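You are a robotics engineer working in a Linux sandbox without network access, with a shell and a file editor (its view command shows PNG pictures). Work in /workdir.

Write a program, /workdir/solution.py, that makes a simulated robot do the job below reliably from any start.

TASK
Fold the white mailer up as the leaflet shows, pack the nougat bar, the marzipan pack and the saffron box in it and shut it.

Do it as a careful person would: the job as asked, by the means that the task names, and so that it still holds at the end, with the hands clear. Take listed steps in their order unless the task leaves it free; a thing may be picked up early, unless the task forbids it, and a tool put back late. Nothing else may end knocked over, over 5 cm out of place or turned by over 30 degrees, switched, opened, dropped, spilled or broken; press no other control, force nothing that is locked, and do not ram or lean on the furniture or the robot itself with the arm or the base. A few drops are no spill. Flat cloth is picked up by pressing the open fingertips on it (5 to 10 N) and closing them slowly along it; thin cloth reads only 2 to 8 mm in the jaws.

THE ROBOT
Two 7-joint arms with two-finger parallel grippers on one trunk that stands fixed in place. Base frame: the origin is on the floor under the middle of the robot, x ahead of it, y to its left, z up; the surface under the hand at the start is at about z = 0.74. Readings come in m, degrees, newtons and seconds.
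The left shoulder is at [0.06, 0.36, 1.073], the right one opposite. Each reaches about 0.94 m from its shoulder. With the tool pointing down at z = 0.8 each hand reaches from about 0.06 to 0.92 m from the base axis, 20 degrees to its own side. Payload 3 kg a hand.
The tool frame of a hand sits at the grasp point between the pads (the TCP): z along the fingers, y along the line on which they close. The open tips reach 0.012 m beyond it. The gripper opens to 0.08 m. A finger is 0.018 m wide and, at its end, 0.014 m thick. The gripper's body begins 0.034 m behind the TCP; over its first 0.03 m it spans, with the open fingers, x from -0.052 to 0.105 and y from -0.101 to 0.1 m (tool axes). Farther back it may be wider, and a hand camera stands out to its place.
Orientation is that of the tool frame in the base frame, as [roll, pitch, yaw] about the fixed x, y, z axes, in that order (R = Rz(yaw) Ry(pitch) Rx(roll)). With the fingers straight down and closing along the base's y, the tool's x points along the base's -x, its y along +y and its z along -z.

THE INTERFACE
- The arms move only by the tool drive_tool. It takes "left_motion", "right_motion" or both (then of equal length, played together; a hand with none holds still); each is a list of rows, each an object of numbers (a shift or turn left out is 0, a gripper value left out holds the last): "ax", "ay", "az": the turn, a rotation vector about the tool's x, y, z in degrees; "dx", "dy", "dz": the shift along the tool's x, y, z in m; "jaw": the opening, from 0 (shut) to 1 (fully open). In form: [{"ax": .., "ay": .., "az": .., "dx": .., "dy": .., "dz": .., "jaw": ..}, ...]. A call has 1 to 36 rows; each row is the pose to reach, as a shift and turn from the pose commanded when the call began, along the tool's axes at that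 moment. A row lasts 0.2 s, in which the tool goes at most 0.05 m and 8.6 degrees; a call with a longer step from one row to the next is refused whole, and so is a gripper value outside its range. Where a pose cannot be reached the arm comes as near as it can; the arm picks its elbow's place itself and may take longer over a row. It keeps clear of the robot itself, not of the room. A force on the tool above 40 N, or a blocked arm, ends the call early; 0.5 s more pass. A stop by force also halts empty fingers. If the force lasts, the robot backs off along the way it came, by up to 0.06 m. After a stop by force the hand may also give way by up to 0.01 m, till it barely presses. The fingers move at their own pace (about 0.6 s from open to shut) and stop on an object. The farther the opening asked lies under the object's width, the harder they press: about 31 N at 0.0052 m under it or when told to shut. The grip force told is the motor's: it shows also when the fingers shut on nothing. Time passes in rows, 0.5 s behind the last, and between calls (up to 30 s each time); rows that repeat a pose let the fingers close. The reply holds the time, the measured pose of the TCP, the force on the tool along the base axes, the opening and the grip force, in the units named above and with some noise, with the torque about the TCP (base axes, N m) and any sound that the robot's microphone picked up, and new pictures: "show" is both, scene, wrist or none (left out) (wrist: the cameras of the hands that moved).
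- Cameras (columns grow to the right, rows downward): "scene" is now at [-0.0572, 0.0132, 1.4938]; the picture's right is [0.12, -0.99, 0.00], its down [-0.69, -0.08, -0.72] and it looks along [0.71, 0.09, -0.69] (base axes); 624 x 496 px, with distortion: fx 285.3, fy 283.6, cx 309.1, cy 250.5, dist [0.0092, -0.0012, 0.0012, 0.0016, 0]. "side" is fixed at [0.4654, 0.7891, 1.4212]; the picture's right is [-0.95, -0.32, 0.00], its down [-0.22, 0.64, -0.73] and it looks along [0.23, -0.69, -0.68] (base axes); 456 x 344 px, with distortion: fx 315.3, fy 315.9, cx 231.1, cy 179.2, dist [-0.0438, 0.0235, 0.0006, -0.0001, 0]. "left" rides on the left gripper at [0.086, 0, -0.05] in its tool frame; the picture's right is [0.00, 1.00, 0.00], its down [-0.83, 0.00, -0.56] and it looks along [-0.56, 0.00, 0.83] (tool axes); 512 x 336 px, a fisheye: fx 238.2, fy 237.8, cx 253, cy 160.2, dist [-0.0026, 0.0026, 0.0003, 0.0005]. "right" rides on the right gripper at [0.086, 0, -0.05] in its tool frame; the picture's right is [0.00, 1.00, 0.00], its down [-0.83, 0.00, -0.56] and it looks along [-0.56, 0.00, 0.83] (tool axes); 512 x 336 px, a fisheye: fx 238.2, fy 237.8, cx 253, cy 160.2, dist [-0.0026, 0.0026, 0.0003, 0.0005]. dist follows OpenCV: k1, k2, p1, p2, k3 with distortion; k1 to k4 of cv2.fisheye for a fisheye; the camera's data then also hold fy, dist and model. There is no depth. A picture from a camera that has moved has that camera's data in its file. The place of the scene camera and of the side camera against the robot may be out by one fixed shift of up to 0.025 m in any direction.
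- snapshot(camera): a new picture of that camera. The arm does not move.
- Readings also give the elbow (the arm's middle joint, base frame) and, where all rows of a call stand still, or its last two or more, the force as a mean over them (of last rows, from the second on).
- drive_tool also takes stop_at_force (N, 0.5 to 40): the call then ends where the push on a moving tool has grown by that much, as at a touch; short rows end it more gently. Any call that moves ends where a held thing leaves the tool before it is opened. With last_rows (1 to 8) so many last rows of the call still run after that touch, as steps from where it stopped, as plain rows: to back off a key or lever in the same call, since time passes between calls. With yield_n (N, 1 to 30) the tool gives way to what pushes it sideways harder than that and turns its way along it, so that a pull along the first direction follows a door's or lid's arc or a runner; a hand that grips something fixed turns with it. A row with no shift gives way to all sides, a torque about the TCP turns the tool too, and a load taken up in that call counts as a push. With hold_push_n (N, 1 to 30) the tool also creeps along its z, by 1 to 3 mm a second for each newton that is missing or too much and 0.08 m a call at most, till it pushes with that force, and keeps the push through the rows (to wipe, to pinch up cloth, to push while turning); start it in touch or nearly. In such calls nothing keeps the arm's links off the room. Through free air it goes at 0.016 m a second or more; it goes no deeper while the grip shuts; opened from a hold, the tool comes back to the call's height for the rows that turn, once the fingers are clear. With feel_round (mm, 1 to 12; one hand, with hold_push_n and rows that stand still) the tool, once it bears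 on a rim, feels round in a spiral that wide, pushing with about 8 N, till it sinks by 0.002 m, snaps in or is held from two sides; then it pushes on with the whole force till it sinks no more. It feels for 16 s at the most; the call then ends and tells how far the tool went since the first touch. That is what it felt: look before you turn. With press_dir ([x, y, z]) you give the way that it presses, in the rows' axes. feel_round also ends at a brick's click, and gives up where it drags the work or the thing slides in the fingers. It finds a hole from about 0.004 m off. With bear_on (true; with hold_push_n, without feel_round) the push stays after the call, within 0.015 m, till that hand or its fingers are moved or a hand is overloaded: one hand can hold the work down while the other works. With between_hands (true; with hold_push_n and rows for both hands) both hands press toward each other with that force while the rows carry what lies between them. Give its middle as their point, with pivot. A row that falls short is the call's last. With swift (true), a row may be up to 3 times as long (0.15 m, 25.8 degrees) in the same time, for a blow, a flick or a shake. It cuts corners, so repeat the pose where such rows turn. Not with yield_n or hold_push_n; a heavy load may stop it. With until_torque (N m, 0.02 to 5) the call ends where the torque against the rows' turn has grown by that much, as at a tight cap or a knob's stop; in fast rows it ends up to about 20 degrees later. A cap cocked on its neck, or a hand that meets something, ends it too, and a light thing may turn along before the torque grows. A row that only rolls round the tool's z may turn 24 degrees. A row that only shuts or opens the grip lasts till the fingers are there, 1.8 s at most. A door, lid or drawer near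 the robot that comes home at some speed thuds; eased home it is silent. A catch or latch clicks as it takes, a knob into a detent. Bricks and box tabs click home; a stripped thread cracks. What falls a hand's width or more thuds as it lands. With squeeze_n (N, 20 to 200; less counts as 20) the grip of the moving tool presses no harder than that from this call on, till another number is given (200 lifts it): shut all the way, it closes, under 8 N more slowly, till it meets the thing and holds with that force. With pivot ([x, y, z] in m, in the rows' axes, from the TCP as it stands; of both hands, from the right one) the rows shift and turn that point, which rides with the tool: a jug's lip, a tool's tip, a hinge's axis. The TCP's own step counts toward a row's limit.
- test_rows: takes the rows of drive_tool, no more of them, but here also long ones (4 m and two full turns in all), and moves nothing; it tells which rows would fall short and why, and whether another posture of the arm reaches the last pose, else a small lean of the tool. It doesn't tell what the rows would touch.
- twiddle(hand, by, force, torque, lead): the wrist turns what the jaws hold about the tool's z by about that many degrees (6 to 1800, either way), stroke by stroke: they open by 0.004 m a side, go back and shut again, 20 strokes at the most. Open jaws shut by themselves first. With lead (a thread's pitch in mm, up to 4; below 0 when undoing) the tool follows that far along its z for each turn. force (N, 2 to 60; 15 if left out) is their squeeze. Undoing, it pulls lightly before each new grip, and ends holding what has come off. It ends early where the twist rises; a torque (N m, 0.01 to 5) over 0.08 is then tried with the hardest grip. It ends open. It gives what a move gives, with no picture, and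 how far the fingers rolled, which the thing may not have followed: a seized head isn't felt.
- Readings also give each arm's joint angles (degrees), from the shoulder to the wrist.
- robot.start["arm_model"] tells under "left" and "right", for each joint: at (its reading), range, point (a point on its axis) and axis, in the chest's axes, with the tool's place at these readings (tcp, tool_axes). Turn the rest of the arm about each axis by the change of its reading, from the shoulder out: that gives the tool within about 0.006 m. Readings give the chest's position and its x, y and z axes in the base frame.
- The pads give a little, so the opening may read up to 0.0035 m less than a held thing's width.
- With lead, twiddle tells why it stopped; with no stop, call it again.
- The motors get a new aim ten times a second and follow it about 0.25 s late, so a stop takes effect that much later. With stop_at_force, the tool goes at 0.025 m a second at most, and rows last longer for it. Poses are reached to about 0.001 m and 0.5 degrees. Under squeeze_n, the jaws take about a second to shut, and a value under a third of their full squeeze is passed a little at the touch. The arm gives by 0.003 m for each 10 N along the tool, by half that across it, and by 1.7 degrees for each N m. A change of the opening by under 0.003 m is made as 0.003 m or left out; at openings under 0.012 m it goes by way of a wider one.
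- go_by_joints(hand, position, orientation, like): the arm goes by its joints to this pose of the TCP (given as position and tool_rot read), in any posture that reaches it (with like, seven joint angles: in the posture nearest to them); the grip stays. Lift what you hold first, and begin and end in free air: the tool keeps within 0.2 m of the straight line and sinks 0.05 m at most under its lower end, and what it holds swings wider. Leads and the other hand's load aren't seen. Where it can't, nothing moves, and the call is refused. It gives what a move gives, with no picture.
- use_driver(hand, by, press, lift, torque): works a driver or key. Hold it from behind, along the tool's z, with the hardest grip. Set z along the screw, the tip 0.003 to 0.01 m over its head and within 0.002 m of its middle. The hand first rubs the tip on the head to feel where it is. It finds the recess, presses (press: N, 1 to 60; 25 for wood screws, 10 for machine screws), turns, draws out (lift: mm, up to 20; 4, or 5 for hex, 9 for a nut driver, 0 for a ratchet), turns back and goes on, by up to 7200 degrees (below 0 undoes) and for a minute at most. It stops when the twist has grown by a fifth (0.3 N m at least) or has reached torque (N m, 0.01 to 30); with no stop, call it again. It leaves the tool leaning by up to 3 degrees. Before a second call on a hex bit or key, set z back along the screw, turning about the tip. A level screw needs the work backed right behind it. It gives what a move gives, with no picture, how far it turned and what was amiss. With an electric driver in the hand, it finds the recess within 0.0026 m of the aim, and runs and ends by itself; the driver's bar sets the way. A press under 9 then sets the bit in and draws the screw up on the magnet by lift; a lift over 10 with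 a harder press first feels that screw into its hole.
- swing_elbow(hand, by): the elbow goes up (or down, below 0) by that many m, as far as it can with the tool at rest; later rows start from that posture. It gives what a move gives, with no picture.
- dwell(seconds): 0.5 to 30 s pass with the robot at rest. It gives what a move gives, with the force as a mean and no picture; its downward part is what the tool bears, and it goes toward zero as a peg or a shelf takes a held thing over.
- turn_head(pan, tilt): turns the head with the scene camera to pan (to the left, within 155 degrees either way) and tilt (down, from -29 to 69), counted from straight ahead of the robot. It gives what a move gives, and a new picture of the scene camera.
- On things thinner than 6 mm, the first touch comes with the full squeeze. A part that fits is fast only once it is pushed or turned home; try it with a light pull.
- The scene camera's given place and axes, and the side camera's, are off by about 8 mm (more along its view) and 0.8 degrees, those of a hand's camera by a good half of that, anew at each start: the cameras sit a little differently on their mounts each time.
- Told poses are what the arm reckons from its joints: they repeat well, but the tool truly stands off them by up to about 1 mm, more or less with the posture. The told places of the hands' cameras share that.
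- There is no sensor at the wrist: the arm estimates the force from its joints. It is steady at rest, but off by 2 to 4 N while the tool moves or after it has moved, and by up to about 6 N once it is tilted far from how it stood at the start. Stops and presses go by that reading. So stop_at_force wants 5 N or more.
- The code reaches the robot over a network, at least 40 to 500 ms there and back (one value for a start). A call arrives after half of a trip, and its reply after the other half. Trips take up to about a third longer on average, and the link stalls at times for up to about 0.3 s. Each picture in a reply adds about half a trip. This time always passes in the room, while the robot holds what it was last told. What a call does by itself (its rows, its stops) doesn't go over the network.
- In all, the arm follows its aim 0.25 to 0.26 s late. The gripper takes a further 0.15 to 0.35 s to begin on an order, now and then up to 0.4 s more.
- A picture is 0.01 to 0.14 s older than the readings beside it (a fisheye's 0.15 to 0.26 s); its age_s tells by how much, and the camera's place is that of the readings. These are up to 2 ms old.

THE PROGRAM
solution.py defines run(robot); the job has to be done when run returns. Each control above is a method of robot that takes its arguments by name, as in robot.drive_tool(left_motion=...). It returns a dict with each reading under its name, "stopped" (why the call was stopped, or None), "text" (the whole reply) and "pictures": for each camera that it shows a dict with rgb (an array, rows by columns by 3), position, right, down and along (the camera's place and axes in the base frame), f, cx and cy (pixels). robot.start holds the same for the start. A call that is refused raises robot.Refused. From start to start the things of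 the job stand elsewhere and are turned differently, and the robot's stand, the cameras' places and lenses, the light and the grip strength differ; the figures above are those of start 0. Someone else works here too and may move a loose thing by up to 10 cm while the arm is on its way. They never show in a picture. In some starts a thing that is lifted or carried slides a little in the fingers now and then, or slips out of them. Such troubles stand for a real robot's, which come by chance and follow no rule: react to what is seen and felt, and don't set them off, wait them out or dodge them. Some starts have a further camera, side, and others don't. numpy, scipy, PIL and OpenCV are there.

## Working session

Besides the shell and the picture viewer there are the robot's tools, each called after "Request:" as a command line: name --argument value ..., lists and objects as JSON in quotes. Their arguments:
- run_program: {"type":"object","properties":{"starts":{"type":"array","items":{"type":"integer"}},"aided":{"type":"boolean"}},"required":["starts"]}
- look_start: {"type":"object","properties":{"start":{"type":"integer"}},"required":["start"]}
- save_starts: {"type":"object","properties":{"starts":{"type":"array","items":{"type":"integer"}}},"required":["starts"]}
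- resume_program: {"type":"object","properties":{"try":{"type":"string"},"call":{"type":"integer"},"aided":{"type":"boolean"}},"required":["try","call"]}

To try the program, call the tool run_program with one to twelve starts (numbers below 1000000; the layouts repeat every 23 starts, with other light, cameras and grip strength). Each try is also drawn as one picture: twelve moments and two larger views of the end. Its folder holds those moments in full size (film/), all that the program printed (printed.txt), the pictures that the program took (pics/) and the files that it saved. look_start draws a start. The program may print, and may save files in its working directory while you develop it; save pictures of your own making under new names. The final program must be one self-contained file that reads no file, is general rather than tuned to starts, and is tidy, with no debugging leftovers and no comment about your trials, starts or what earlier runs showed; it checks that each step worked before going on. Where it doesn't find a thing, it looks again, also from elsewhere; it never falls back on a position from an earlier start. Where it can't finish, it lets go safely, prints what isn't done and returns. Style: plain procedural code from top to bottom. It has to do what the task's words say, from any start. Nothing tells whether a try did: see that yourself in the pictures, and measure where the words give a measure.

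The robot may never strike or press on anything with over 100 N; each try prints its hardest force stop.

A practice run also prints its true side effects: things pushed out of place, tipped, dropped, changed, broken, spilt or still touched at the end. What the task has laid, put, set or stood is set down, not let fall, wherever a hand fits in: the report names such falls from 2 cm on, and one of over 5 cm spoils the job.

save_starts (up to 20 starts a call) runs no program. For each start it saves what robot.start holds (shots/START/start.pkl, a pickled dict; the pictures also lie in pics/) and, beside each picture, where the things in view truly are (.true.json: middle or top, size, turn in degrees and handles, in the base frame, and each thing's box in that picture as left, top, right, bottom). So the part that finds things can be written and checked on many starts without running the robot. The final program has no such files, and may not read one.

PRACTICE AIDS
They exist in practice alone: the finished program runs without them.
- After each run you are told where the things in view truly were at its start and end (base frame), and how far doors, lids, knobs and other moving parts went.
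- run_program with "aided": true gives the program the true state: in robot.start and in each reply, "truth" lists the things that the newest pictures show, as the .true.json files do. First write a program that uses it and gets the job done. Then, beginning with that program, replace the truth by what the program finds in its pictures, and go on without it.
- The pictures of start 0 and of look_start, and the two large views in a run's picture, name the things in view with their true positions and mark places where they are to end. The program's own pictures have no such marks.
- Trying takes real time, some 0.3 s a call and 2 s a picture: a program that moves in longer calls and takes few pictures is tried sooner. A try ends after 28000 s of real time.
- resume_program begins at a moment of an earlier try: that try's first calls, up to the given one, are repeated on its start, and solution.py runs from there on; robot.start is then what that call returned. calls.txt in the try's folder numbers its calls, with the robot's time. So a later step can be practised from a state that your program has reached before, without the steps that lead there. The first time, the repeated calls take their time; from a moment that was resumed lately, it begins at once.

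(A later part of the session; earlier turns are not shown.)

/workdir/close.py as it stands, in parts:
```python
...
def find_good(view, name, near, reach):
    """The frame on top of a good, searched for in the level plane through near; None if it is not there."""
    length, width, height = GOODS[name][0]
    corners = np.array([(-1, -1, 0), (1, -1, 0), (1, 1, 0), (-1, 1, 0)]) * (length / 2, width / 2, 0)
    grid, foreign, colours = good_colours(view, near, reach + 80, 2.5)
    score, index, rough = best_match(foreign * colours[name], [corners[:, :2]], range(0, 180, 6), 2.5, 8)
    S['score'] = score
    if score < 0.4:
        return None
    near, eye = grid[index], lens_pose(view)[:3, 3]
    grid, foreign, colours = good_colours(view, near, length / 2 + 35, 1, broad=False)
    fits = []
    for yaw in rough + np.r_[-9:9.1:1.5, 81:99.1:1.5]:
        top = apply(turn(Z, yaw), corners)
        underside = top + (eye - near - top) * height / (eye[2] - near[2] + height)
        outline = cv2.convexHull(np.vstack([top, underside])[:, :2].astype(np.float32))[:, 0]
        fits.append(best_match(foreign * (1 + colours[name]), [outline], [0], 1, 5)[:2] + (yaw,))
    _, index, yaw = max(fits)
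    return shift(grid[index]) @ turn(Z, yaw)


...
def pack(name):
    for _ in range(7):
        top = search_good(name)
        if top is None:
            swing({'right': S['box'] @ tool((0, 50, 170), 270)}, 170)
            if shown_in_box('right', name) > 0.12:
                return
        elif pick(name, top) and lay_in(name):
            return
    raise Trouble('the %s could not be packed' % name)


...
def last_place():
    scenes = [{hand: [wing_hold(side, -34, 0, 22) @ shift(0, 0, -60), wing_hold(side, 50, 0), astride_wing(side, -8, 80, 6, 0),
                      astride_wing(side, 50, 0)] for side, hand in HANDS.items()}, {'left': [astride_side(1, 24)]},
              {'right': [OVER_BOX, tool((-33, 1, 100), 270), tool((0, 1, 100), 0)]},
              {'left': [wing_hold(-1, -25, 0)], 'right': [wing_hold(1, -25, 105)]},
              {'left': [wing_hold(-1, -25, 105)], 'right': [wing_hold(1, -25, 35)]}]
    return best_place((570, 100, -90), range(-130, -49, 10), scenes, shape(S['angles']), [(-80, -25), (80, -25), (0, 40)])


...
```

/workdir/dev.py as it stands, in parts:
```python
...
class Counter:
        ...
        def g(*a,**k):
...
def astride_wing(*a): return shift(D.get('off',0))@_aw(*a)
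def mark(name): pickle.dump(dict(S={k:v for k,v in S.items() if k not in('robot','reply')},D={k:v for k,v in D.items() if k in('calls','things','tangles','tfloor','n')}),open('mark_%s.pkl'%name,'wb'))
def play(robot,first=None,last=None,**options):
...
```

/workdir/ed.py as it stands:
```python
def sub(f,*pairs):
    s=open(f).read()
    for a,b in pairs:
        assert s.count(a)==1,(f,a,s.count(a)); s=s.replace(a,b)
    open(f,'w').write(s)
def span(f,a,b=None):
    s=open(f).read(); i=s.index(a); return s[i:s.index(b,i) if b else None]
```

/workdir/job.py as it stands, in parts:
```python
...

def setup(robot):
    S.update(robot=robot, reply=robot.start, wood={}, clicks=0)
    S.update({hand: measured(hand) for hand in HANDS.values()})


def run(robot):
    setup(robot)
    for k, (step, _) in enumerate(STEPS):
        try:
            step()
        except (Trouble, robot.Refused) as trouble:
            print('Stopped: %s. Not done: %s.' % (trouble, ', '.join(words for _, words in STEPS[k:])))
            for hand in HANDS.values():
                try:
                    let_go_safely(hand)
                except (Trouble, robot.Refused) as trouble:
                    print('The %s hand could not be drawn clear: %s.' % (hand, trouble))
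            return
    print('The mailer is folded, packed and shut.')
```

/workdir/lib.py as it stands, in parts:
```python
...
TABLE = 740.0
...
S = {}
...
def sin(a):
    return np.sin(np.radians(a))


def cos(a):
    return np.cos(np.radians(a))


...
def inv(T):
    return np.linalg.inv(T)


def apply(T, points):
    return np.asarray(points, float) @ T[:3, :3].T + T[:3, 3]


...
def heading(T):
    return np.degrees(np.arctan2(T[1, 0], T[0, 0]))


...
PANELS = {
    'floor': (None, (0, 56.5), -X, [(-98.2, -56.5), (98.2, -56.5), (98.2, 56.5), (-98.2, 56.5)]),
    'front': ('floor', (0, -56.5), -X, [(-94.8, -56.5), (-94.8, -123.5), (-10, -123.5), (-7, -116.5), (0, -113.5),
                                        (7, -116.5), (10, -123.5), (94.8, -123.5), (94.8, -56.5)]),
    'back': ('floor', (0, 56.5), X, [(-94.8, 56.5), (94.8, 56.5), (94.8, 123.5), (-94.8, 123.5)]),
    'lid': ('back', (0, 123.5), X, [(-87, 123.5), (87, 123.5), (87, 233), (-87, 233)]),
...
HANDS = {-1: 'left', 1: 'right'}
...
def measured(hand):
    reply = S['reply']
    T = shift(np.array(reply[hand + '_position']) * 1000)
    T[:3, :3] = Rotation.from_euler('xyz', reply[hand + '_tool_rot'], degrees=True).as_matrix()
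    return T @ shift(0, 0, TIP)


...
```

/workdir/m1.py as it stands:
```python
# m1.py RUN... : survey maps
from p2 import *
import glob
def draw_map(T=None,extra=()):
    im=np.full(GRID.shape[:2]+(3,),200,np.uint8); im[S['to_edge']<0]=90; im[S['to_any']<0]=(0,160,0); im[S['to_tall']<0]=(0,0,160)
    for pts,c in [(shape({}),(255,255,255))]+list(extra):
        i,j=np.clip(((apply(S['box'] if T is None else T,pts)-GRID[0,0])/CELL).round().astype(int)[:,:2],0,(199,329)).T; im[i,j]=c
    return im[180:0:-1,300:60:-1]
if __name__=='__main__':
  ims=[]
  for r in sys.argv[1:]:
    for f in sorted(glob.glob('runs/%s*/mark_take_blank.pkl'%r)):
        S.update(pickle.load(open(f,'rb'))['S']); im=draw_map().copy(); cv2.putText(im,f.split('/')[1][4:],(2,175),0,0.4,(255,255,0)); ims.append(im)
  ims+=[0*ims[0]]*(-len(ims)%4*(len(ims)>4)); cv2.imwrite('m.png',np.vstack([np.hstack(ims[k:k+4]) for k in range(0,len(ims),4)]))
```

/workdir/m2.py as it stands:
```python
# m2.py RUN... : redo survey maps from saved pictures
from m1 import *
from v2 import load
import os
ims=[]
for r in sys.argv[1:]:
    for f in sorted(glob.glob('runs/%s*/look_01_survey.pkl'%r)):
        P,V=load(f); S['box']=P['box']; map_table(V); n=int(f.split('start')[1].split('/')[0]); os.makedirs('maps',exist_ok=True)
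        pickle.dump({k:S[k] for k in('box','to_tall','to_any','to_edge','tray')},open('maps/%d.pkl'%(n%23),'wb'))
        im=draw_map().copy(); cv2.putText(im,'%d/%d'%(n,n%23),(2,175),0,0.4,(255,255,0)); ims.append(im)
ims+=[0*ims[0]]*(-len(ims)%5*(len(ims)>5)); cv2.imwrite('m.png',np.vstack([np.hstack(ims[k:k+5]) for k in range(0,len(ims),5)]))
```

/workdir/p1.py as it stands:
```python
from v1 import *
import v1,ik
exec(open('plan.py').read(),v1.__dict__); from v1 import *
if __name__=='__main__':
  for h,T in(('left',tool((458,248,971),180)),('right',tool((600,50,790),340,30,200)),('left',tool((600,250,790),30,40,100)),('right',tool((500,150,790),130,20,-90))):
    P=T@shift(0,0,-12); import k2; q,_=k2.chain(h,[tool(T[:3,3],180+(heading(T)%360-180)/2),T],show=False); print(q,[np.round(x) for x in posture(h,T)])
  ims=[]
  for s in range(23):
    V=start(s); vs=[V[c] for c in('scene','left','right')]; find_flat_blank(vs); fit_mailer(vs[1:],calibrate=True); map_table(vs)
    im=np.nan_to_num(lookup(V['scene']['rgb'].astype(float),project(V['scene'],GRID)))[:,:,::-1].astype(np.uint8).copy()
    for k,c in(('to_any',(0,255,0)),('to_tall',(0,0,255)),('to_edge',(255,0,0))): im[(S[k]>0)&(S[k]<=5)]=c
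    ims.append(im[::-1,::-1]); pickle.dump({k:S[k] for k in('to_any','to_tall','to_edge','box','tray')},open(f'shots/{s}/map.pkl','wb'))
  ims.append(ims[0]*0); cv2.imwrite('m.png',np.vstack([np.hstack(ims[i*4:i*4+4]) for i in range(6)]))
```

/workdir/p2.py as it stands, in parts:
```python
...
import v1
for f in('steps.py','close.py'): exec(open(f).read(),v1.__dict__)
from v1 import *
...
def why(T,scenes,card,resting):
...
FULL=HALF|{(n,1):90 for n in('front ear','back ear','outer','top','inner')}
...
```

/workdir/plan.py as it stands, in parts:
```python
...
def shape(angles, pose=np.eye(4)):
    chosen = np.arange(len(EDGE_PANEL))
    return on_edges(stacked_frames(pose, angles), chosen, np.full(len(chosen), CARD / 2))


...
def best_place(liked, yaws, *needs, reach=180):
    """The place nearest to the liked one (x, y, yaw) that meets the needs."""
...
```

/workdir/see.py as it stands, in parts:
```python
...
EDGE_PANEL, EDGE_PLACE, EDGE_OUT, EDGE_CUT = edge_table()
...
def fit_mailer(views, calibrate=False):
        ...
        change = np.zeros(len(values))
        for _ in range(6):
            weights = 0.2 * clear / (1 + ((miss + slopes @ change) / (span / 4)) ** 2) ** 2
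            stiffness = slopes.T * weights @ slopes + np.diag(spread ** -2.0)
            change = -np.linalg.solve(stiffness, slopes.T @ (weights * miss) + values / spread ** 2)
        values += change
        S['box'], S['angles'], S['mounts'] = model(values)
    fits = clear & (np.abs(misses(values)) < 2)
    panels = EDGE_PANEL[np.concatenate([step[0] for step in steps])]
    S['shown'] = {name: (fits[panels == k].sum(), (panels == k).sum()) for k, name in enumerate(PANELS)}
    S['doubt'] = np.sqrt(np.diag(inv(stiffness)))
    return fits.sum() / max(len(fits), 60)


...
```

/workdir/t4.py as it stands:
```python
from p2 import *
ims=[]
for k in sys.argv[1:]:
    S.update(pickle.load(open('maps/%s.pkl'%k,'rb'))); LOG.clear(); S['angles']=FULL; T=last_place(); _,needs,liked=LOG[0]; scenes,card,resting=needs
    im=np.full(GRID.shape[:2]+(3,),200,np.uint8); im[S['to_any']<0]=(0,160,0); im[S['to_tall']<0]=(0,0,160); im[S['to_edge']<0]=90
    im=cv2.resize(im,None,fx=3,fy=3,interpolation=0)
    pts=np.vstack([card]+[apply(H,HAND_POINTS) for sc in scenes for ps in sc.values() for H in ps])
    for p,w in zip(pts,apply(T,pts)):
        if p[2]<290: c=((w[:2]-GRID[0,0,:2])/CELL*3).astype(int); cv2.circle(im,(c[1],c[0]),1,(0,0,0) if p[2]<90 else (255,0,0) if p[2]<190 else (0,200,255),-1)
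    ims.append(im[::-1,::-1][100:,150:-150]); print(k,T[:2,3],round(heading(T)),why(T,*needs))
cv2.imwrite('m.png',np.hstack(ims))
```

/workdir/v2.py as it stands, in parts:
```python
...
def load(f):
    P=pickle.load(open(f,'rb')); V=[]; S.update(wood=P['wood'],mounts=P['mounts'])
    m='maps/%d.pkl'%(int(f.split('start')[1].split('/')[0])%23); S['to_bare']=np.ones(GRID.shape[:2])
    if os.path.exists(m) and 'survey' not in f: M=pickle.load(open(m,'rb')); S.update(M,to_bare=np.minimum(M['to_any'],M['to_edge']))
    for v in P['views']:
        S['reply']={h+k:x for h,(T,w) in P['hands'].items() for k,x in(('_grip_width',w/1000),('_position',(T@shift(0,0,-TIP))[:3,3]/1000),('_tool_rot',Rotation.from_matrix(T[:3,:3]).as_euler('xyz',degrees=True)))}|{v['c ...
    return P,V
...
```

```bash
cd /workdir && ls maps; python3 t4.py 8 2 5; cp m.png m_a.png; ls runs/115_start54/film
```

```text
10.pkl
11.pkl
12.pkl
14.pkl
15.pkl
16.pkl
17.pkl
18.pkl
2.pkl
3.pkl
4.pkl
6.pkl
8.pkl
8 [558. 148.] -90 any15 l0.1:1.7(sp405 tw-106 be59 ro-214 x458 f853) r0.1:7.4(sp485 tw142 be42 ro-217 x463 f613)
2 [570. 100.] -90 tall25 l0.1:2.1(sp416 tw-112 be56 ro-214 x470 f817) r0.1:5.9(sp470 tw136 be45 ro-216 x473 f655)
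00_0s.png
01_55s.png
02_93s.png
03_134s.png
04_200s.png
05_275s.png
06_387s.png
07_452s.png
08_533s.png
09_579s.png
10_637s.png
11_689s.pngTraceback (most recent call last):
  File "/workdir/t4.py", line 4, in <module>
    S.update(pickle.load(open('maps/%s.pkl'%k,'rb'))); LOG.clear(); S['angles']=FULL; T=last_place(); _,needs,liked=LOG[0]; scenes,card,resting=needs
                         ~~~~^^^^^^^^^^^^^^^^^^^^^^
FileNotFoundError: [Errno 2] No such file or directory: 'maps/5.pkl'
```

View /workdir/m_a.png

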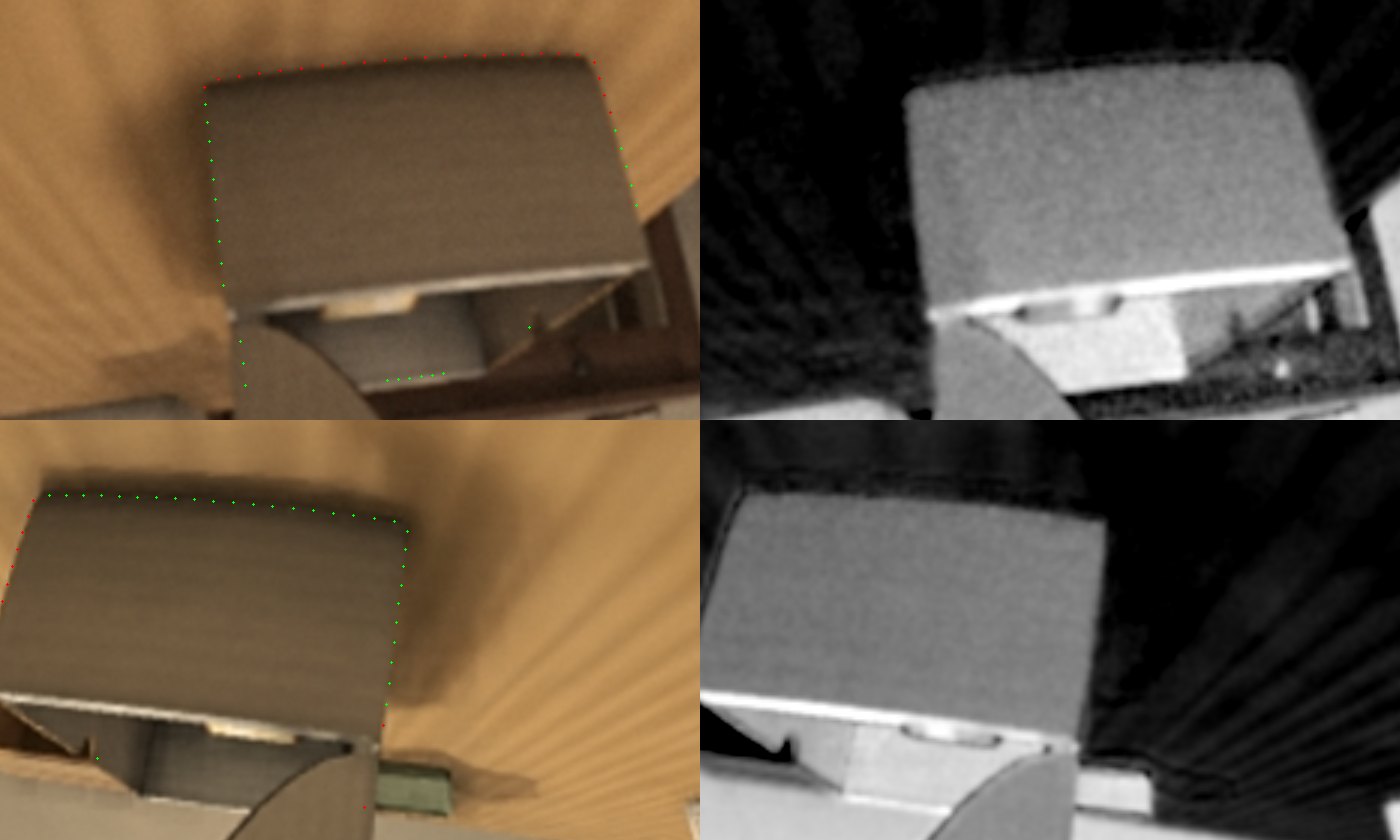

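View /workdir/runs/115_start54/film.png

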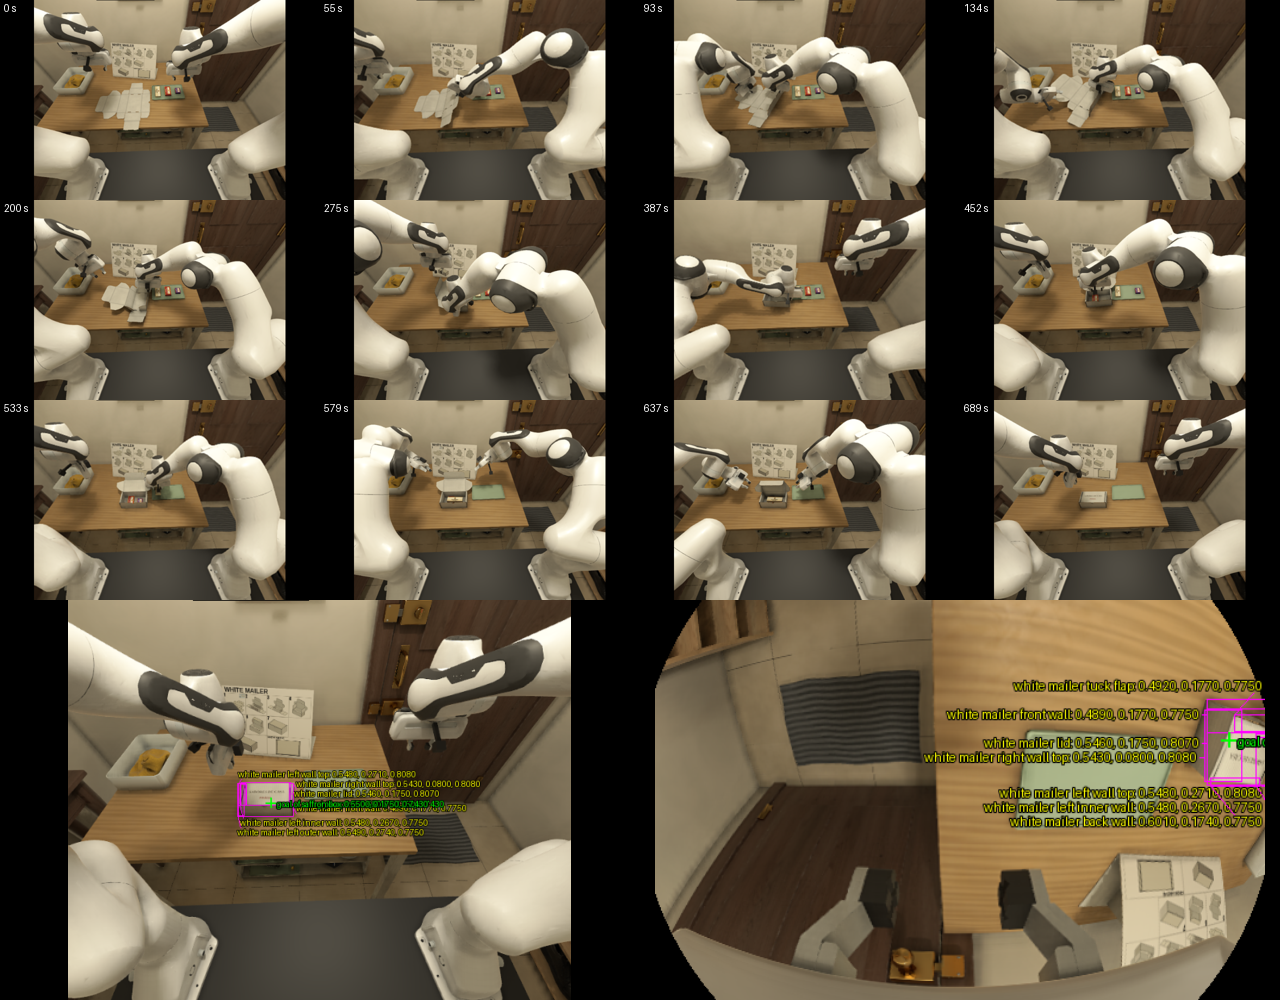

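```bash
cd /workdir && python3 - <<'P'
import glob,re
best={}
for f in sorted(glob.glob('runs/*/look_01_survey.pkl')):
    r=f.split('/')[1]; n=int(r.split('start')[1]); best[n%23]=r
print(sorted(best.items()))
open('lay.txt','w').write(' '.join(best[k] for k in sorted(best)))
P
python3 m2.py $(cat lay.txt); ls maps | wc -l
```

```text
[(0, '101_start0'), (1, '099_start1'), (2, '111_start48'), (3, '115_start49'), (4, '104_start27'), (5, '112_start51'), (6, '112_start52'), (7, '112_start53'), (8, '115_start54'), (9, '115_start55'), (10, '105_start56'), (11, '115_start57'), (12, '098_start12'), (13, '102_start13'), (14, '105_start60'), (15, '105_start38'), (16, '099_start16'), (17, '101_start17'), (18, '110_start64'), (19, '107_start42'), (20, '107_start43'), (21, '107_start44'), (22, '107_start45')]
23
```

View /workdir/m.png

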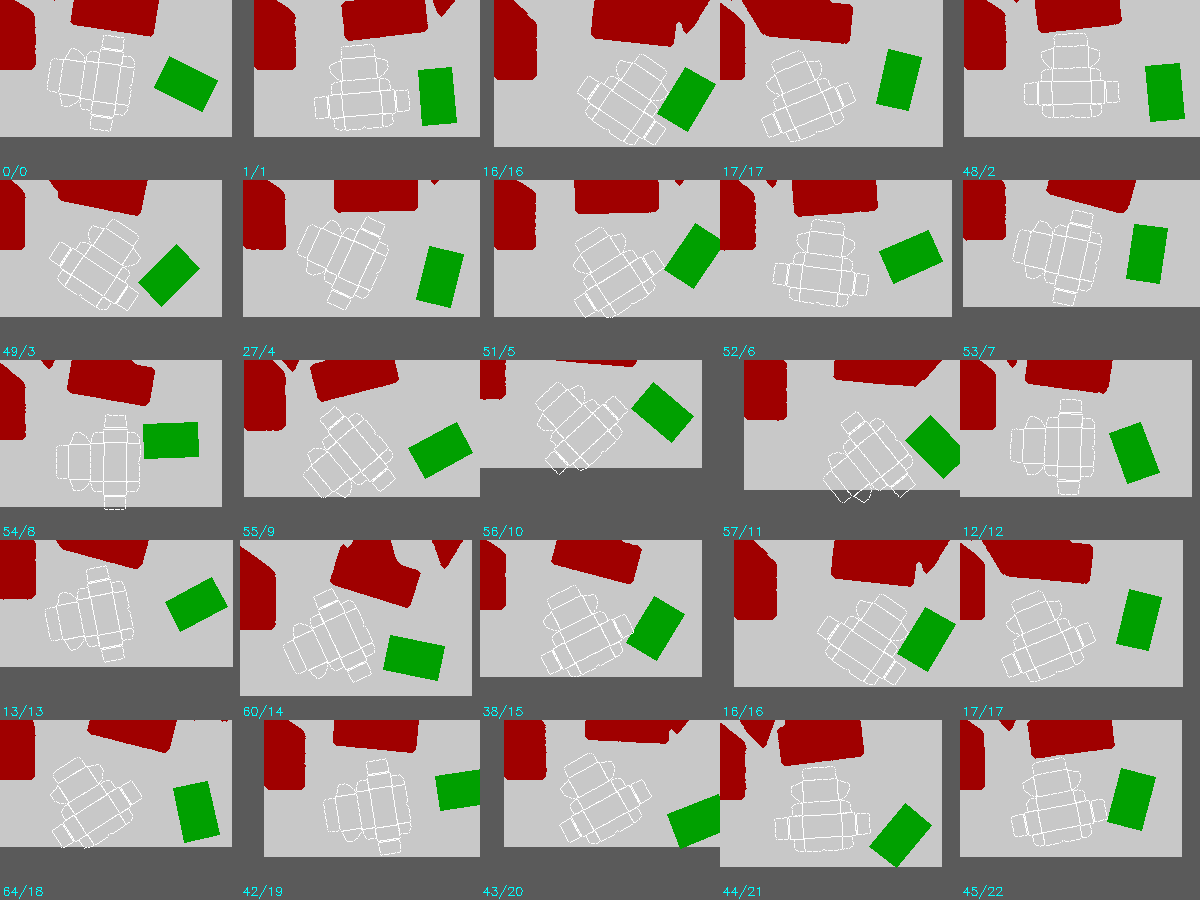

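```bash
cd /workdir && cat > t8.py <<'P'
from p2 import *
for k in range(23):
    S.update(pickle.load(open('maps/%s.pkl'%k,'rb'))); LOG.clear(); S['angles']=FULL; T=last_place(); _,needs,liked=LOG[0]
    (cy,cx),(w,h),a=cv2.minAreaRect(S['tray'][:,1::-1].astype(np.float32))
    d=np.array([sin(a),cos(a),0]) if w>h else np.array([cos(a),-sin(a),0]); n=np.cross(Z,d)
    card=apply(T,shape(FULL)); card=card[card[:,2]>TABLE+45]; gaps=[]
    for s in(-85,0,85):
        c=np.array([cx,cy,0])+s*d; p=(card-c); x,y=np.abs(p@n),np.abs(p@d)
        gaps.append(min(np.hypot(np.maximum(x-35,0),np.maximum(y-100,0)).min(),np.hypot(np.maximum(x-115,0),np.maximum(y-30,0)).min()))
    print(k,T[:2,3],round(heading(T)),'gap %.0f'%min(gaps),re.sub(r'[lr]0\.1:\S+ \S+ \S+ \S+ \S+ \S+','',why(T,*needs)))
P
python3 t8.py > t8a.txt; cat t8a.txt
python3 - <<'P'
from ed import *
sub('close.py',("""    return best_place((570, 100, -90), range(-130, -49, 10), scenes, shape(S['angles']), [(-80, -25), (80, -25), (0, 40)])""",
"""    room_to_pick = [(u, v, 0) for u in (-190, 190) for v in (60, 130)]
    return best_place((570, 100, -90), range(-130, -49, 10), scenes, np.vstack([shape(S['angles']), room_to_pick]),
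                      [(-80, -25), (80, -25), (0, 40)])"""))
P
python3 t8.py > t8b.txt; diff t8a.txt t8b.txt | grep '^>'
```

```text
0 [570. 100.] -90 gap 0  
1 [594.  76.] -90 gap 44 tall-5  
2 [570. 100.] -90 gap 103 tall25  
3 [510. 208.] -80 gap 38 tall11  
4 [570. 100.] -90 gap 107 tall25  
5 [594.  76.] -90 gap 106 tall5  
6 [570. 100.] -90 gap 14  
7 [570. 100.] -90 gap 19 tall27  
8 [558. 136.] -90 gap 0 any10  
9 [570. 100.] -90 gap 56 tall11  
10 [570. 100.] -90 gap 33  
11 [606.  16.] -90 gap 49 tall5  
12 [582. 136.] -90 gap 0  
13 [570. 100.] -90 gap 4  
14 [438. 184.] -90 gap 0 tall-11   l1.0:1.0(sp383 tw0 be15 ro36 x362 f591) l4.0:0.9(sp339 tw76 be16 ro93 x389 f741)
15 [522. 184.] -80 gap 58 tall15  
16 [546.  64.] -90 gap 88 tall5  
17 [570. 124.] -90 gap 7 any15 tall22  
18 [570. 100.] -90 gap 46  
19 [606.  28.] -90 gap 65 tall-5  
20 [606.  16.] -90 gap 87 tall5  
21 [558. 136.] -90 gap 47 tall10  
22 [582. 160.] -90 gap 8 any11 tall21  
> 0 [594. 172.] -90 gap 26 any18 tall7  
> 6 [594. 160.] -90 gap 66 tall15  
> 7 [582. 124.] -90 gap 45 tall-5  
> 8 [498. 232.] -80 gap 25 tall-16  
> 11 [618.  16.] -90 gap 49 tall5  
> 12 [510. 196.] -80 gap 46 tall-15  
> 13 [582. 124.] -90 gap 29 any18  
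> 14 [414. 280.] -80 gap 97 tall-20   l1.0:2.9(sp329 tw0 be10 ro36 x346 f656) l4.0:4.1(sp301 tw82 be13 ro95 x347 f803)
> 17 [582. 160.] -90 gap 45 tall15  
> 22 [522. 196.] -80 gap 52 tall25  
```

```bash
cd /workdir && for r in $(ls runs | grep -E '^(09[5-9]|1[01][0-9])_'); do n=${r##*start}; l=$((n%23)); [ -f runs/$r/log.txt ] || continue; a=$(grep -c 'pick/pack.*stopped' runs/$r/moves.txt); b=$(grep -E 'pinch_wings (ok|FAIL)' runs/$r/log.txt | head -1 | sed -E 's/.*err [^]]*\] [-0-9.]+//' | cut -c1-50); c=$(grep -E '^[0-9]+ slide' runs/$r/log.txt | tail -1 | cut -d' ' -f3-); echo "$l $r stops=$a $c | $b"; done | sort -n | grep -E '^(0|6|7|8|12|13|14|17|22) '
```

```text
0 101_start0 stops=1 [570 100] -90 |    L=-61 rT=93(-3) rI=87(+3) 
6 098_start6 stops=0  | 
6 099_start6 stops=1 [570 100] -90 |    L=-63 rT=93(-3) rI=87(+3) 
6 100_start6 stops=0 FAIL 0/31 was [136 -28] 108 err [136.2 -28.2] 107.8   FW=83(+7) BW=44(+46) L=-50(-5) rFE=-17(+107) rBE=-2(+92) rO=1(+89) rT=1(+89) rI=1(+89)  | 
6 104_start29 stops=1 [570 100] -90 |    L=-56 rI=87(+3) 
6 112_start52 stops=0 [565  78] -15 | 
6 113_start52 stops=0 [565  78] -15 | 
6 114_start52 stops=0 [565  78] -15 | 
7 102_start7 stops=1 [570 100] -90 |    L=-56 
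7 112_start53 stops=2 [570 100] -90 |    L=-54 
8 096_start8 stops=2 [534 184] -80 |    L=-61 rW=-7(+7) 
8 115_start54 stops=4 [558 136] -90 |    L=-62 rW=-25(+25) 
12 098_start12 stops=1 [582 136] -90 |    L=-62 
13 102_start13 stops=1 [570 100] -90 |    L=-55 rT=93(-3) 
14 096_start14 stops=0  | 
14 097_start14 stops=0 [438 172] -90 |    L=-62 rI=87(+3) rW=-11(+11) 
14 098_start37 stops=0 [498 188] -30 | 
14 105_start60 stops=1 [438 184] -90 |    L=-58 TF=53(+3) 
14 106_start60 stops=0  | 
17 098_start17 stops=0  | 
17 099_start17 stops=0  | 
17 101_start17 stops=0 [570 124] -90 |    L=-63 
22 107_start45 stops=0 [582 160] -90 |    L=-56 
```

```bash
cd /workdir && for u in 150 165; do sed -i -E "s/room_to_pick = \[\(u, v, 0\) for u in \(-[0-9]+, [0-9]+\)/room_to_pick = [(u, v, 0) for u in (-$u, $u)/" close.py; python3 t8.py > t8b.txt; echo u=$u; diff t8a.txt t8b.txt | grep '^>'; done
```

```text
u=150
> 0 [594. 136.] -90 gap 0  
> 6 [582. 124.] -90 gap 36 tall25  
> 8 [522. 196.] -80 gap 0 tall5  
> 12 [582. 160.] -90 gap 6 any18 tall15  
> 14 [450. 196.] -90 gap 4 any10 tall-20   l1.0:0.9(sp386 tw0 be15 ro34 x372 f604) l4.0:1.0(sp347 tw76 be15 ro91 x399 f756)
u=165
> 0 [594. 148.] -90 gap 4 any18 tall25  
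> 6 [582. 136.] -90 gap 44 tall27  
> 7 [582. 112.] -90 gap 33 tall15  
> 8 [522. 208.] -80 gap 0 tall-10  
> 12 [582. 172.] -90 gap 14 any14 tall5  
> 14 [450. 196.] -90 gap 4 any10 tall-20   l1.0:0.9(sp386 tw0 be15 ro34 x372 f604) l4.0:1.0(sp347 tw76 be15 ro91 x399 f756)
> 17 [570. 136.] -90 gap 19 tall25  
> 22 [582. 172.] -90 gap 20 any15  
```

```bash
cd /workdir && sed -i -E "s/room_to_pick = \[\(u, v, 0\) for u in \(-[0-9]+, [0-9]+\)/room_to_pick = [(u, v, 0) for u in (-150, 150)/" close.py; grep -l 'held thing' runs/*/moves.txt | wc -l; grep -H 'held thing' runs/*/moves.txt | awk '{print $2}' | sort | uniq -c | sort -rn; echo; grep -H 'held thing' runs/09[5-9]*/moves.txt runs/1*/moves.txt | sed -E 's/\[ *-?[0-9]+( +-?[0-9]+){6}\]//g; s/ +/ /g; s/runs.//; s/.moves.txt//' | cut -c1-130 | tail -20; echo; grep -H -E 'TROUBLE|BUG' runs/09[5-9]*/log.txt runs/1*/log.txt | cut -c6-170; ls runs | grep -cE '^(09[5-9]|1[01][0-9])_'
```

```text
9
      3 roll_in/close_right_side
      3 roll_in/close_left_side
      2 swing/lay_in
      2 pick/pack
      2 lay_in/pack
      2 crush_flap/play
      1 swing/carry_round_lid

096_start2:226 swing/lay_in l[-299 -32 270] F[0 0 0] w24 r[220 -36 100] F[ 1 1 -2] w25 stopped in row 12 (right hand): the held th
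096_start2:255 pick/pack l[-300 -34 270] F[-1 -1 -2] w24 r[362 96 40] F[ 0 0 -1] w30 stopped in row 2 (right hand): the held thing
096_start8:217 pick/pack l[-294 59 270] F[ 2 -1 0] w24 r[297 60 41] F[ 1 1 -1] w37 stopped in row 2 (right hand): the held thing l
099_start6:223 lay_in/pack l[-301 -28 270] F[ 1 0 -1] w24 r[38 7 86] F[0 1 0] w36 stopped in row 2 (right hand): the held thing le
099_start6:224 lay_in/pack l[-301 -28 270] F[ 1 0 -1] w24 r[38 7 86] F[0 1 0] w21 stopped in row 1 (right hand): the held thing le
102_start5:383 crush_flap/play l[-162 -9 208] F[ 1 -1 1] w40 r[ 0 58 146] F[-2 -1 2] w24 stopped in row 2 (right hand): the held t
114_start52:122 roll_in/close_left_side l[ 46 80 212] F[-1 0 -2] w3 r[-95 -5 28] F[2 0 2] w10 stopped in row 3 (right hand): the h
115_start49:117 roll_in/close_left_side l[ 44 79 210] F[ 0 -2 -2] w3 r[-95 -5 29] F[1 0 3] w9 stopped in row 8 (right hand): the h
115_start49:167 roll_in/close_right_side l[94 -4 30] F[-3 1 0] w9 r[-65 -57 44] F[ 0 -1 1] w3 stopped in row 8 (left hand): the he
115_start49:267 crush_flap/play l[ 0 59 145] F[ 0 -1 0] w24 r[166 -11 208] F[3 1 1] w40 stopped in row 2 (left hand): the held thi
115_start54:198 swing/carry_round_lid l[-300 -14 270] F[-1 -2 0] w24 r[234 82 42] F[ 0 0 -1] w41 stopped in row 1 (right hand): th
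115_start54:287 swing/lay_in l[-302 6 270] F[ 0 -1 1] w24 r[149 6 99] F[ 0 -1 -2] w34 stopped in row 8 (right hand): the held thin
115_start55:117 roll_in/close_left_side l[ 45 79 210] F[-1 1 0] w3 r[-95 -4 31] F[1 1 0] w9 stopped in row 8 (right hand): the hel
115_start55:170 roll_in/close_right_side l[95 -6 24] F[-3 -1 3] w10 r[-64 -60 44] F[-1 1 0] w3 stopped in row 11 (left hand): the 
115_start57:162 roll_in/close_right_side l[96 -5 29] F[-3 0 1] w10 r[-65 -59 44] F[ 2 0 -4] w3 stopped in row 8 (left hand): the h

095_start3/log.txt:255 TROUBLE in pack x
096_start10/log.txt:127 TROUBLE in close_left_side the tabs of the left wall did not click in
096_start14/log.txt:14 TROUBLE in take_blank left hand out of reach, approached as far as the arm can: row 1 (row 1: joint 2, 7 at its end (1 is at the shoulder); sh
097_start10/log.txt:205 TROUBLE in pack_goods the mailer is not where it should be
097_start11/log.txt:29 TROUBLE in take_blank left hand out of reach, approached as far as the arm can: row 3 (row 3: the arm would meet the other arm; short by 0.036
097_start14/log.txt:287 TROUBLE in fold_wings right hand out of reach, approached as far as the arm can: row 5 (row 5: the arm would meet the other arm; short by 0.0
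097_start16/log.txt:22 TROUBLE in take_blank left hand out of reach, approached as far as the arm can: row 3 (row 3: joint 6 at its end (1 is at the shoulder); short
098_start11/log.txt:173 TROUBLE in close_right_side the tabs of the right wall did not click in
098_start17/log.txt:18 TROUBLE in take_blank right hand out of reach, approached as far as the arm can: row 31 (row 31: the arm would meet the other arm; short by 0.
098_start37/log.txt:50 TROUBLE in fold_front stopped in row 19 (left hand): the force on the tool passed its limit at 40 N (the readings are from after the stop); th
098_start6/log.txt:18 TROUBLE in take_blank right hand out of reach, approached as far as the arm can: row 27 (row 27: the arm would meet the other arm; short by 0.0
099_start17/log.txt:123 TROUBLE in take_blank the front wall could not be picked up
099_start6/log.txt:322 TROUBLE in shut_lid the lid does not stay shut
100_start6/log.txt:192 TROUBLE in pack_goods the mailer is not where it should be
101_start4/log.txt:399 TROUBLE in shut_lid the lid does not stay shut
103_start5/log.txt:480 TROUBLE in shut_lid stopped in row 10 (right hand): the force on the tool passed its limit at 51 N (the readings are from after the stop); the
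104_start33/log.txt:233 TROUBLE in pack_goods right hand out of reach, approached as far as the arm can: row 7 (row 7: the arm is stretched; short by 0.035 m and 7.0
105_start41/log.txt:113 TROUBLE in close_left_side stopped in row 3 (right hand): the force on the tool passed its limit at 50 N (the readings are from after the sto
105_start60/log.txt:280 TROUBLE in shut_lid right hand out of reach, approached as far as the arm can: row 9 (row 9: the arm would meet the other arm; short by 0.012
107_start41/log.txt:237 TROUBLE in pack_goods the marzipan pack could not be packed
109_start41/log.txt:336 TROUBLE in shut_lid the mailer is not where it should be
110_start48/log.txt:41 TROUBLE in fold_front stopped in row 3 (left hand): the force on the tool passed its limit at 40 N (the readings are from after the stop); the
111_start49/log.txt:30 TROUBLE in take_blank left hand out of reach, approached as far as the arm can: row 6 (row 6: joint 6 at its end (1 is at the shoulder); short
111_start51/log.txt:178 TROUBLE in pack_goods it found no way there; nothing moved
112_start49/log.txt:30 TROUBLE in take_blank a hand does not reach its place
112_start52/log.txt:131 TROUBLE in close_left_side the tabs of the left wall did not click in
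59
```

```bash
cd /workdir && python3 - <<'P'
from ed import *
sub('close.py',("    S['score'] = score\n",""),("    for _ in range(7):\n        top = search_good","    for _ in range(8):\n        top = search_good"))
sub('see.py',("""    panels = EDGE_PANEL[np.concatenate([step[0] for step in steps])]
    S['shown'] = {name: (fits[panels == k].sum(), (panels == k).sum()) for k, name in enumerate(PANELS)}
    S['doubt'] = np.sqrt(np.diag(inv(stiffness)))
""",""))
sub('job.py',("""def setup(robot):
    S.update(robot=robot, reply=robot.start, wood={}, clicks=0)
    S.update({hand: measured(hand) for hand in HANDS.values()})


def run(robot):
    setup(robot)
""","""def run(robot):
    S.update(robot=robot, reply=robot.start, wood={}, clicks=0)
    S.update({hand: measured(hand) for hand in HANDS.values()})
"""))
sub('dev.py',("def mark(name):","""def setup(robot):
    S.update(robot=robot, reply=robot.start, wood={}, clicks=0)
    S.update({hand: measured(hand) for hand in HANDS.values()})
def mark(name):"""))
open('hooks.py','w').write('''def hooked(s):
    s=s.replace("    if score < 0.4:\\n","    S['score'] = score\\n    if score < 0.4:\\n")
    return s.replace("    return fits.sum() / max(len(fits), 60)\\n","""    panels = EDGE_PANEL[np.concatenate([step[0] for step in steps])]
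    S['shown'] = {name: (fits[panels == k].sum(), (panels == k).sum()) for k, name in enumerate(PANELS)}
    S['doubt'] = np.sqrt(np.diag(inv(stiffness)))
    return fits.sum() / max(len(fits), 60)
""")
''')
sub('mk',("args=a[0] if a else ''","from hooks import hooked\ns=hooked(s); args=a[0] if a else ''"))
open('fin','w').write('''#!/usr/bin/env python3
# fin : build the final solution.py and list unused names
import ast,collections,builtins
s=''.join(open('/workdir/'+f).read() for f in('lib.py','see.py','plan.py','steps.py','close.py','job.py'))
t=ast.parse(s); open('/workdir/solution.py','w').write(s)
loads=collections.Counter(n.id for n in ast.walk(t) if isinstance(n,ast.Name) and isinstance(n.ctx,ast.Load))
top=set()
for n in t.body:
    if isinstance(n,(ast.FunctionDef,ast.ClassDef)): top.add(n.name)
    elif isinstance(n,(ast.Import,ast.ImportFrom)): top|={a.asname or a.name for a in n.names}
    else: top|={m.id for m in ast.walk(n) if isinstance(m,ast.Name) and isinstance(m.ctx,ast.Store)}
print('unused top',[n for n in top if not loads[n] and n!='run'])
for f in t.body:
    if isinstance(f,ast.FunctionDef):
        st={m.id for m in ast.walk(f) if isinstance(m,ast.Name) and isinstance(m.ctx,ast.Store)}|{a.arg for a in ast.walk(f) if isinstance(a,ast.arg)}|{g.name for g in ast.walk(f) if isinstance(g,ast.FunctionDef) and g is not f}|{h.name for h in ast.walk(f) if isinstance(h,ast.ExceptHandler) and h.name}
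        ld={m.id for m in ast.walk(f) if isinstance(m,ast.Name) and isinstance(m.ctx,ast.Load)}
        if st-ld-{'_'}: print(f.name,'unused',st-ld-{'_'})
        if ld-st-top-set(dir(builtins)): print(f.name,'undefined',ld-st-top-set(dir(builtins)))
print(len(s.splitlines()),'lines, longest',max(map(len,s.splitlines())))
''')
P
chmod +x fin; ./fin; grep -n "exec(" *.py | cut -c1-160
```

```text
unused top []
1639 lines, longest 139
col.py:2:exec(open('lib.py').read()); exec(open('steps.py').read())
g4.py:3:for f in('plan.py','steps.py','close.py'): exec(open(f).read(),v1.__dict__)
g5.py:3:for f in('plan.py','steps.py','close.py'): exec(open(f).read(),v1.__dict__)
k2.py:2:exec(open('lib.py').read())
k4.py:2:exec(open('lib.py').read())
p1.py:3:exec(open('plan.py').read(),v1.__dict__); from v1 import *
p2.py:3:for f in('steps.py','close.py'): exec(open(f).read(),v1.__dict__)
t1.py:2:src=''.join(open(f).read() for f in('lib.py','see.py','plan.py','steps.py','close.py')); exec(src)
t2.py:2:src=''.join(open(f).read() for f in('lib.py','see.py','plan.py','steps.py','close.py')); exec(src)
t3.py:2:src=''.join(open(f).read() for f in('lib.py','see.py','plan.py','steps.py','close.py')); exec(src)
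t5.py:3:exec(open('steps.py').read(),v1.__dict__); exec(open(sys.argv[1]).read(),v1.__dict__)
t6.py:3:exec(open('steps.py').read(),v1.__dict__); exec(open('close.py').read(),v1.__dict__)
v1.py:3:exec(open('lib.py').read()); exec(open('see.py').read())
v5.py:4:exec(open('lib.py').read().replace('S = {}',''))
v5.py:6:    if '=' in a: exec(a,v1.__dict__)
```

```bash
cd /workdir && sed -i "s/exec(open('see.py').read())/from hooks import hooked; exec(hooked(open('see.py').read()))/" v1.py && sed -i "s/exec(open(sys.argv\[1\]).read(),v1.__dict__)/exec(v1.hooked(open(sys.argv[1]).read()),v1.__dict__)/" t5.py && ./fin
```

```text
unused top []
1639 lines, longest 139
```

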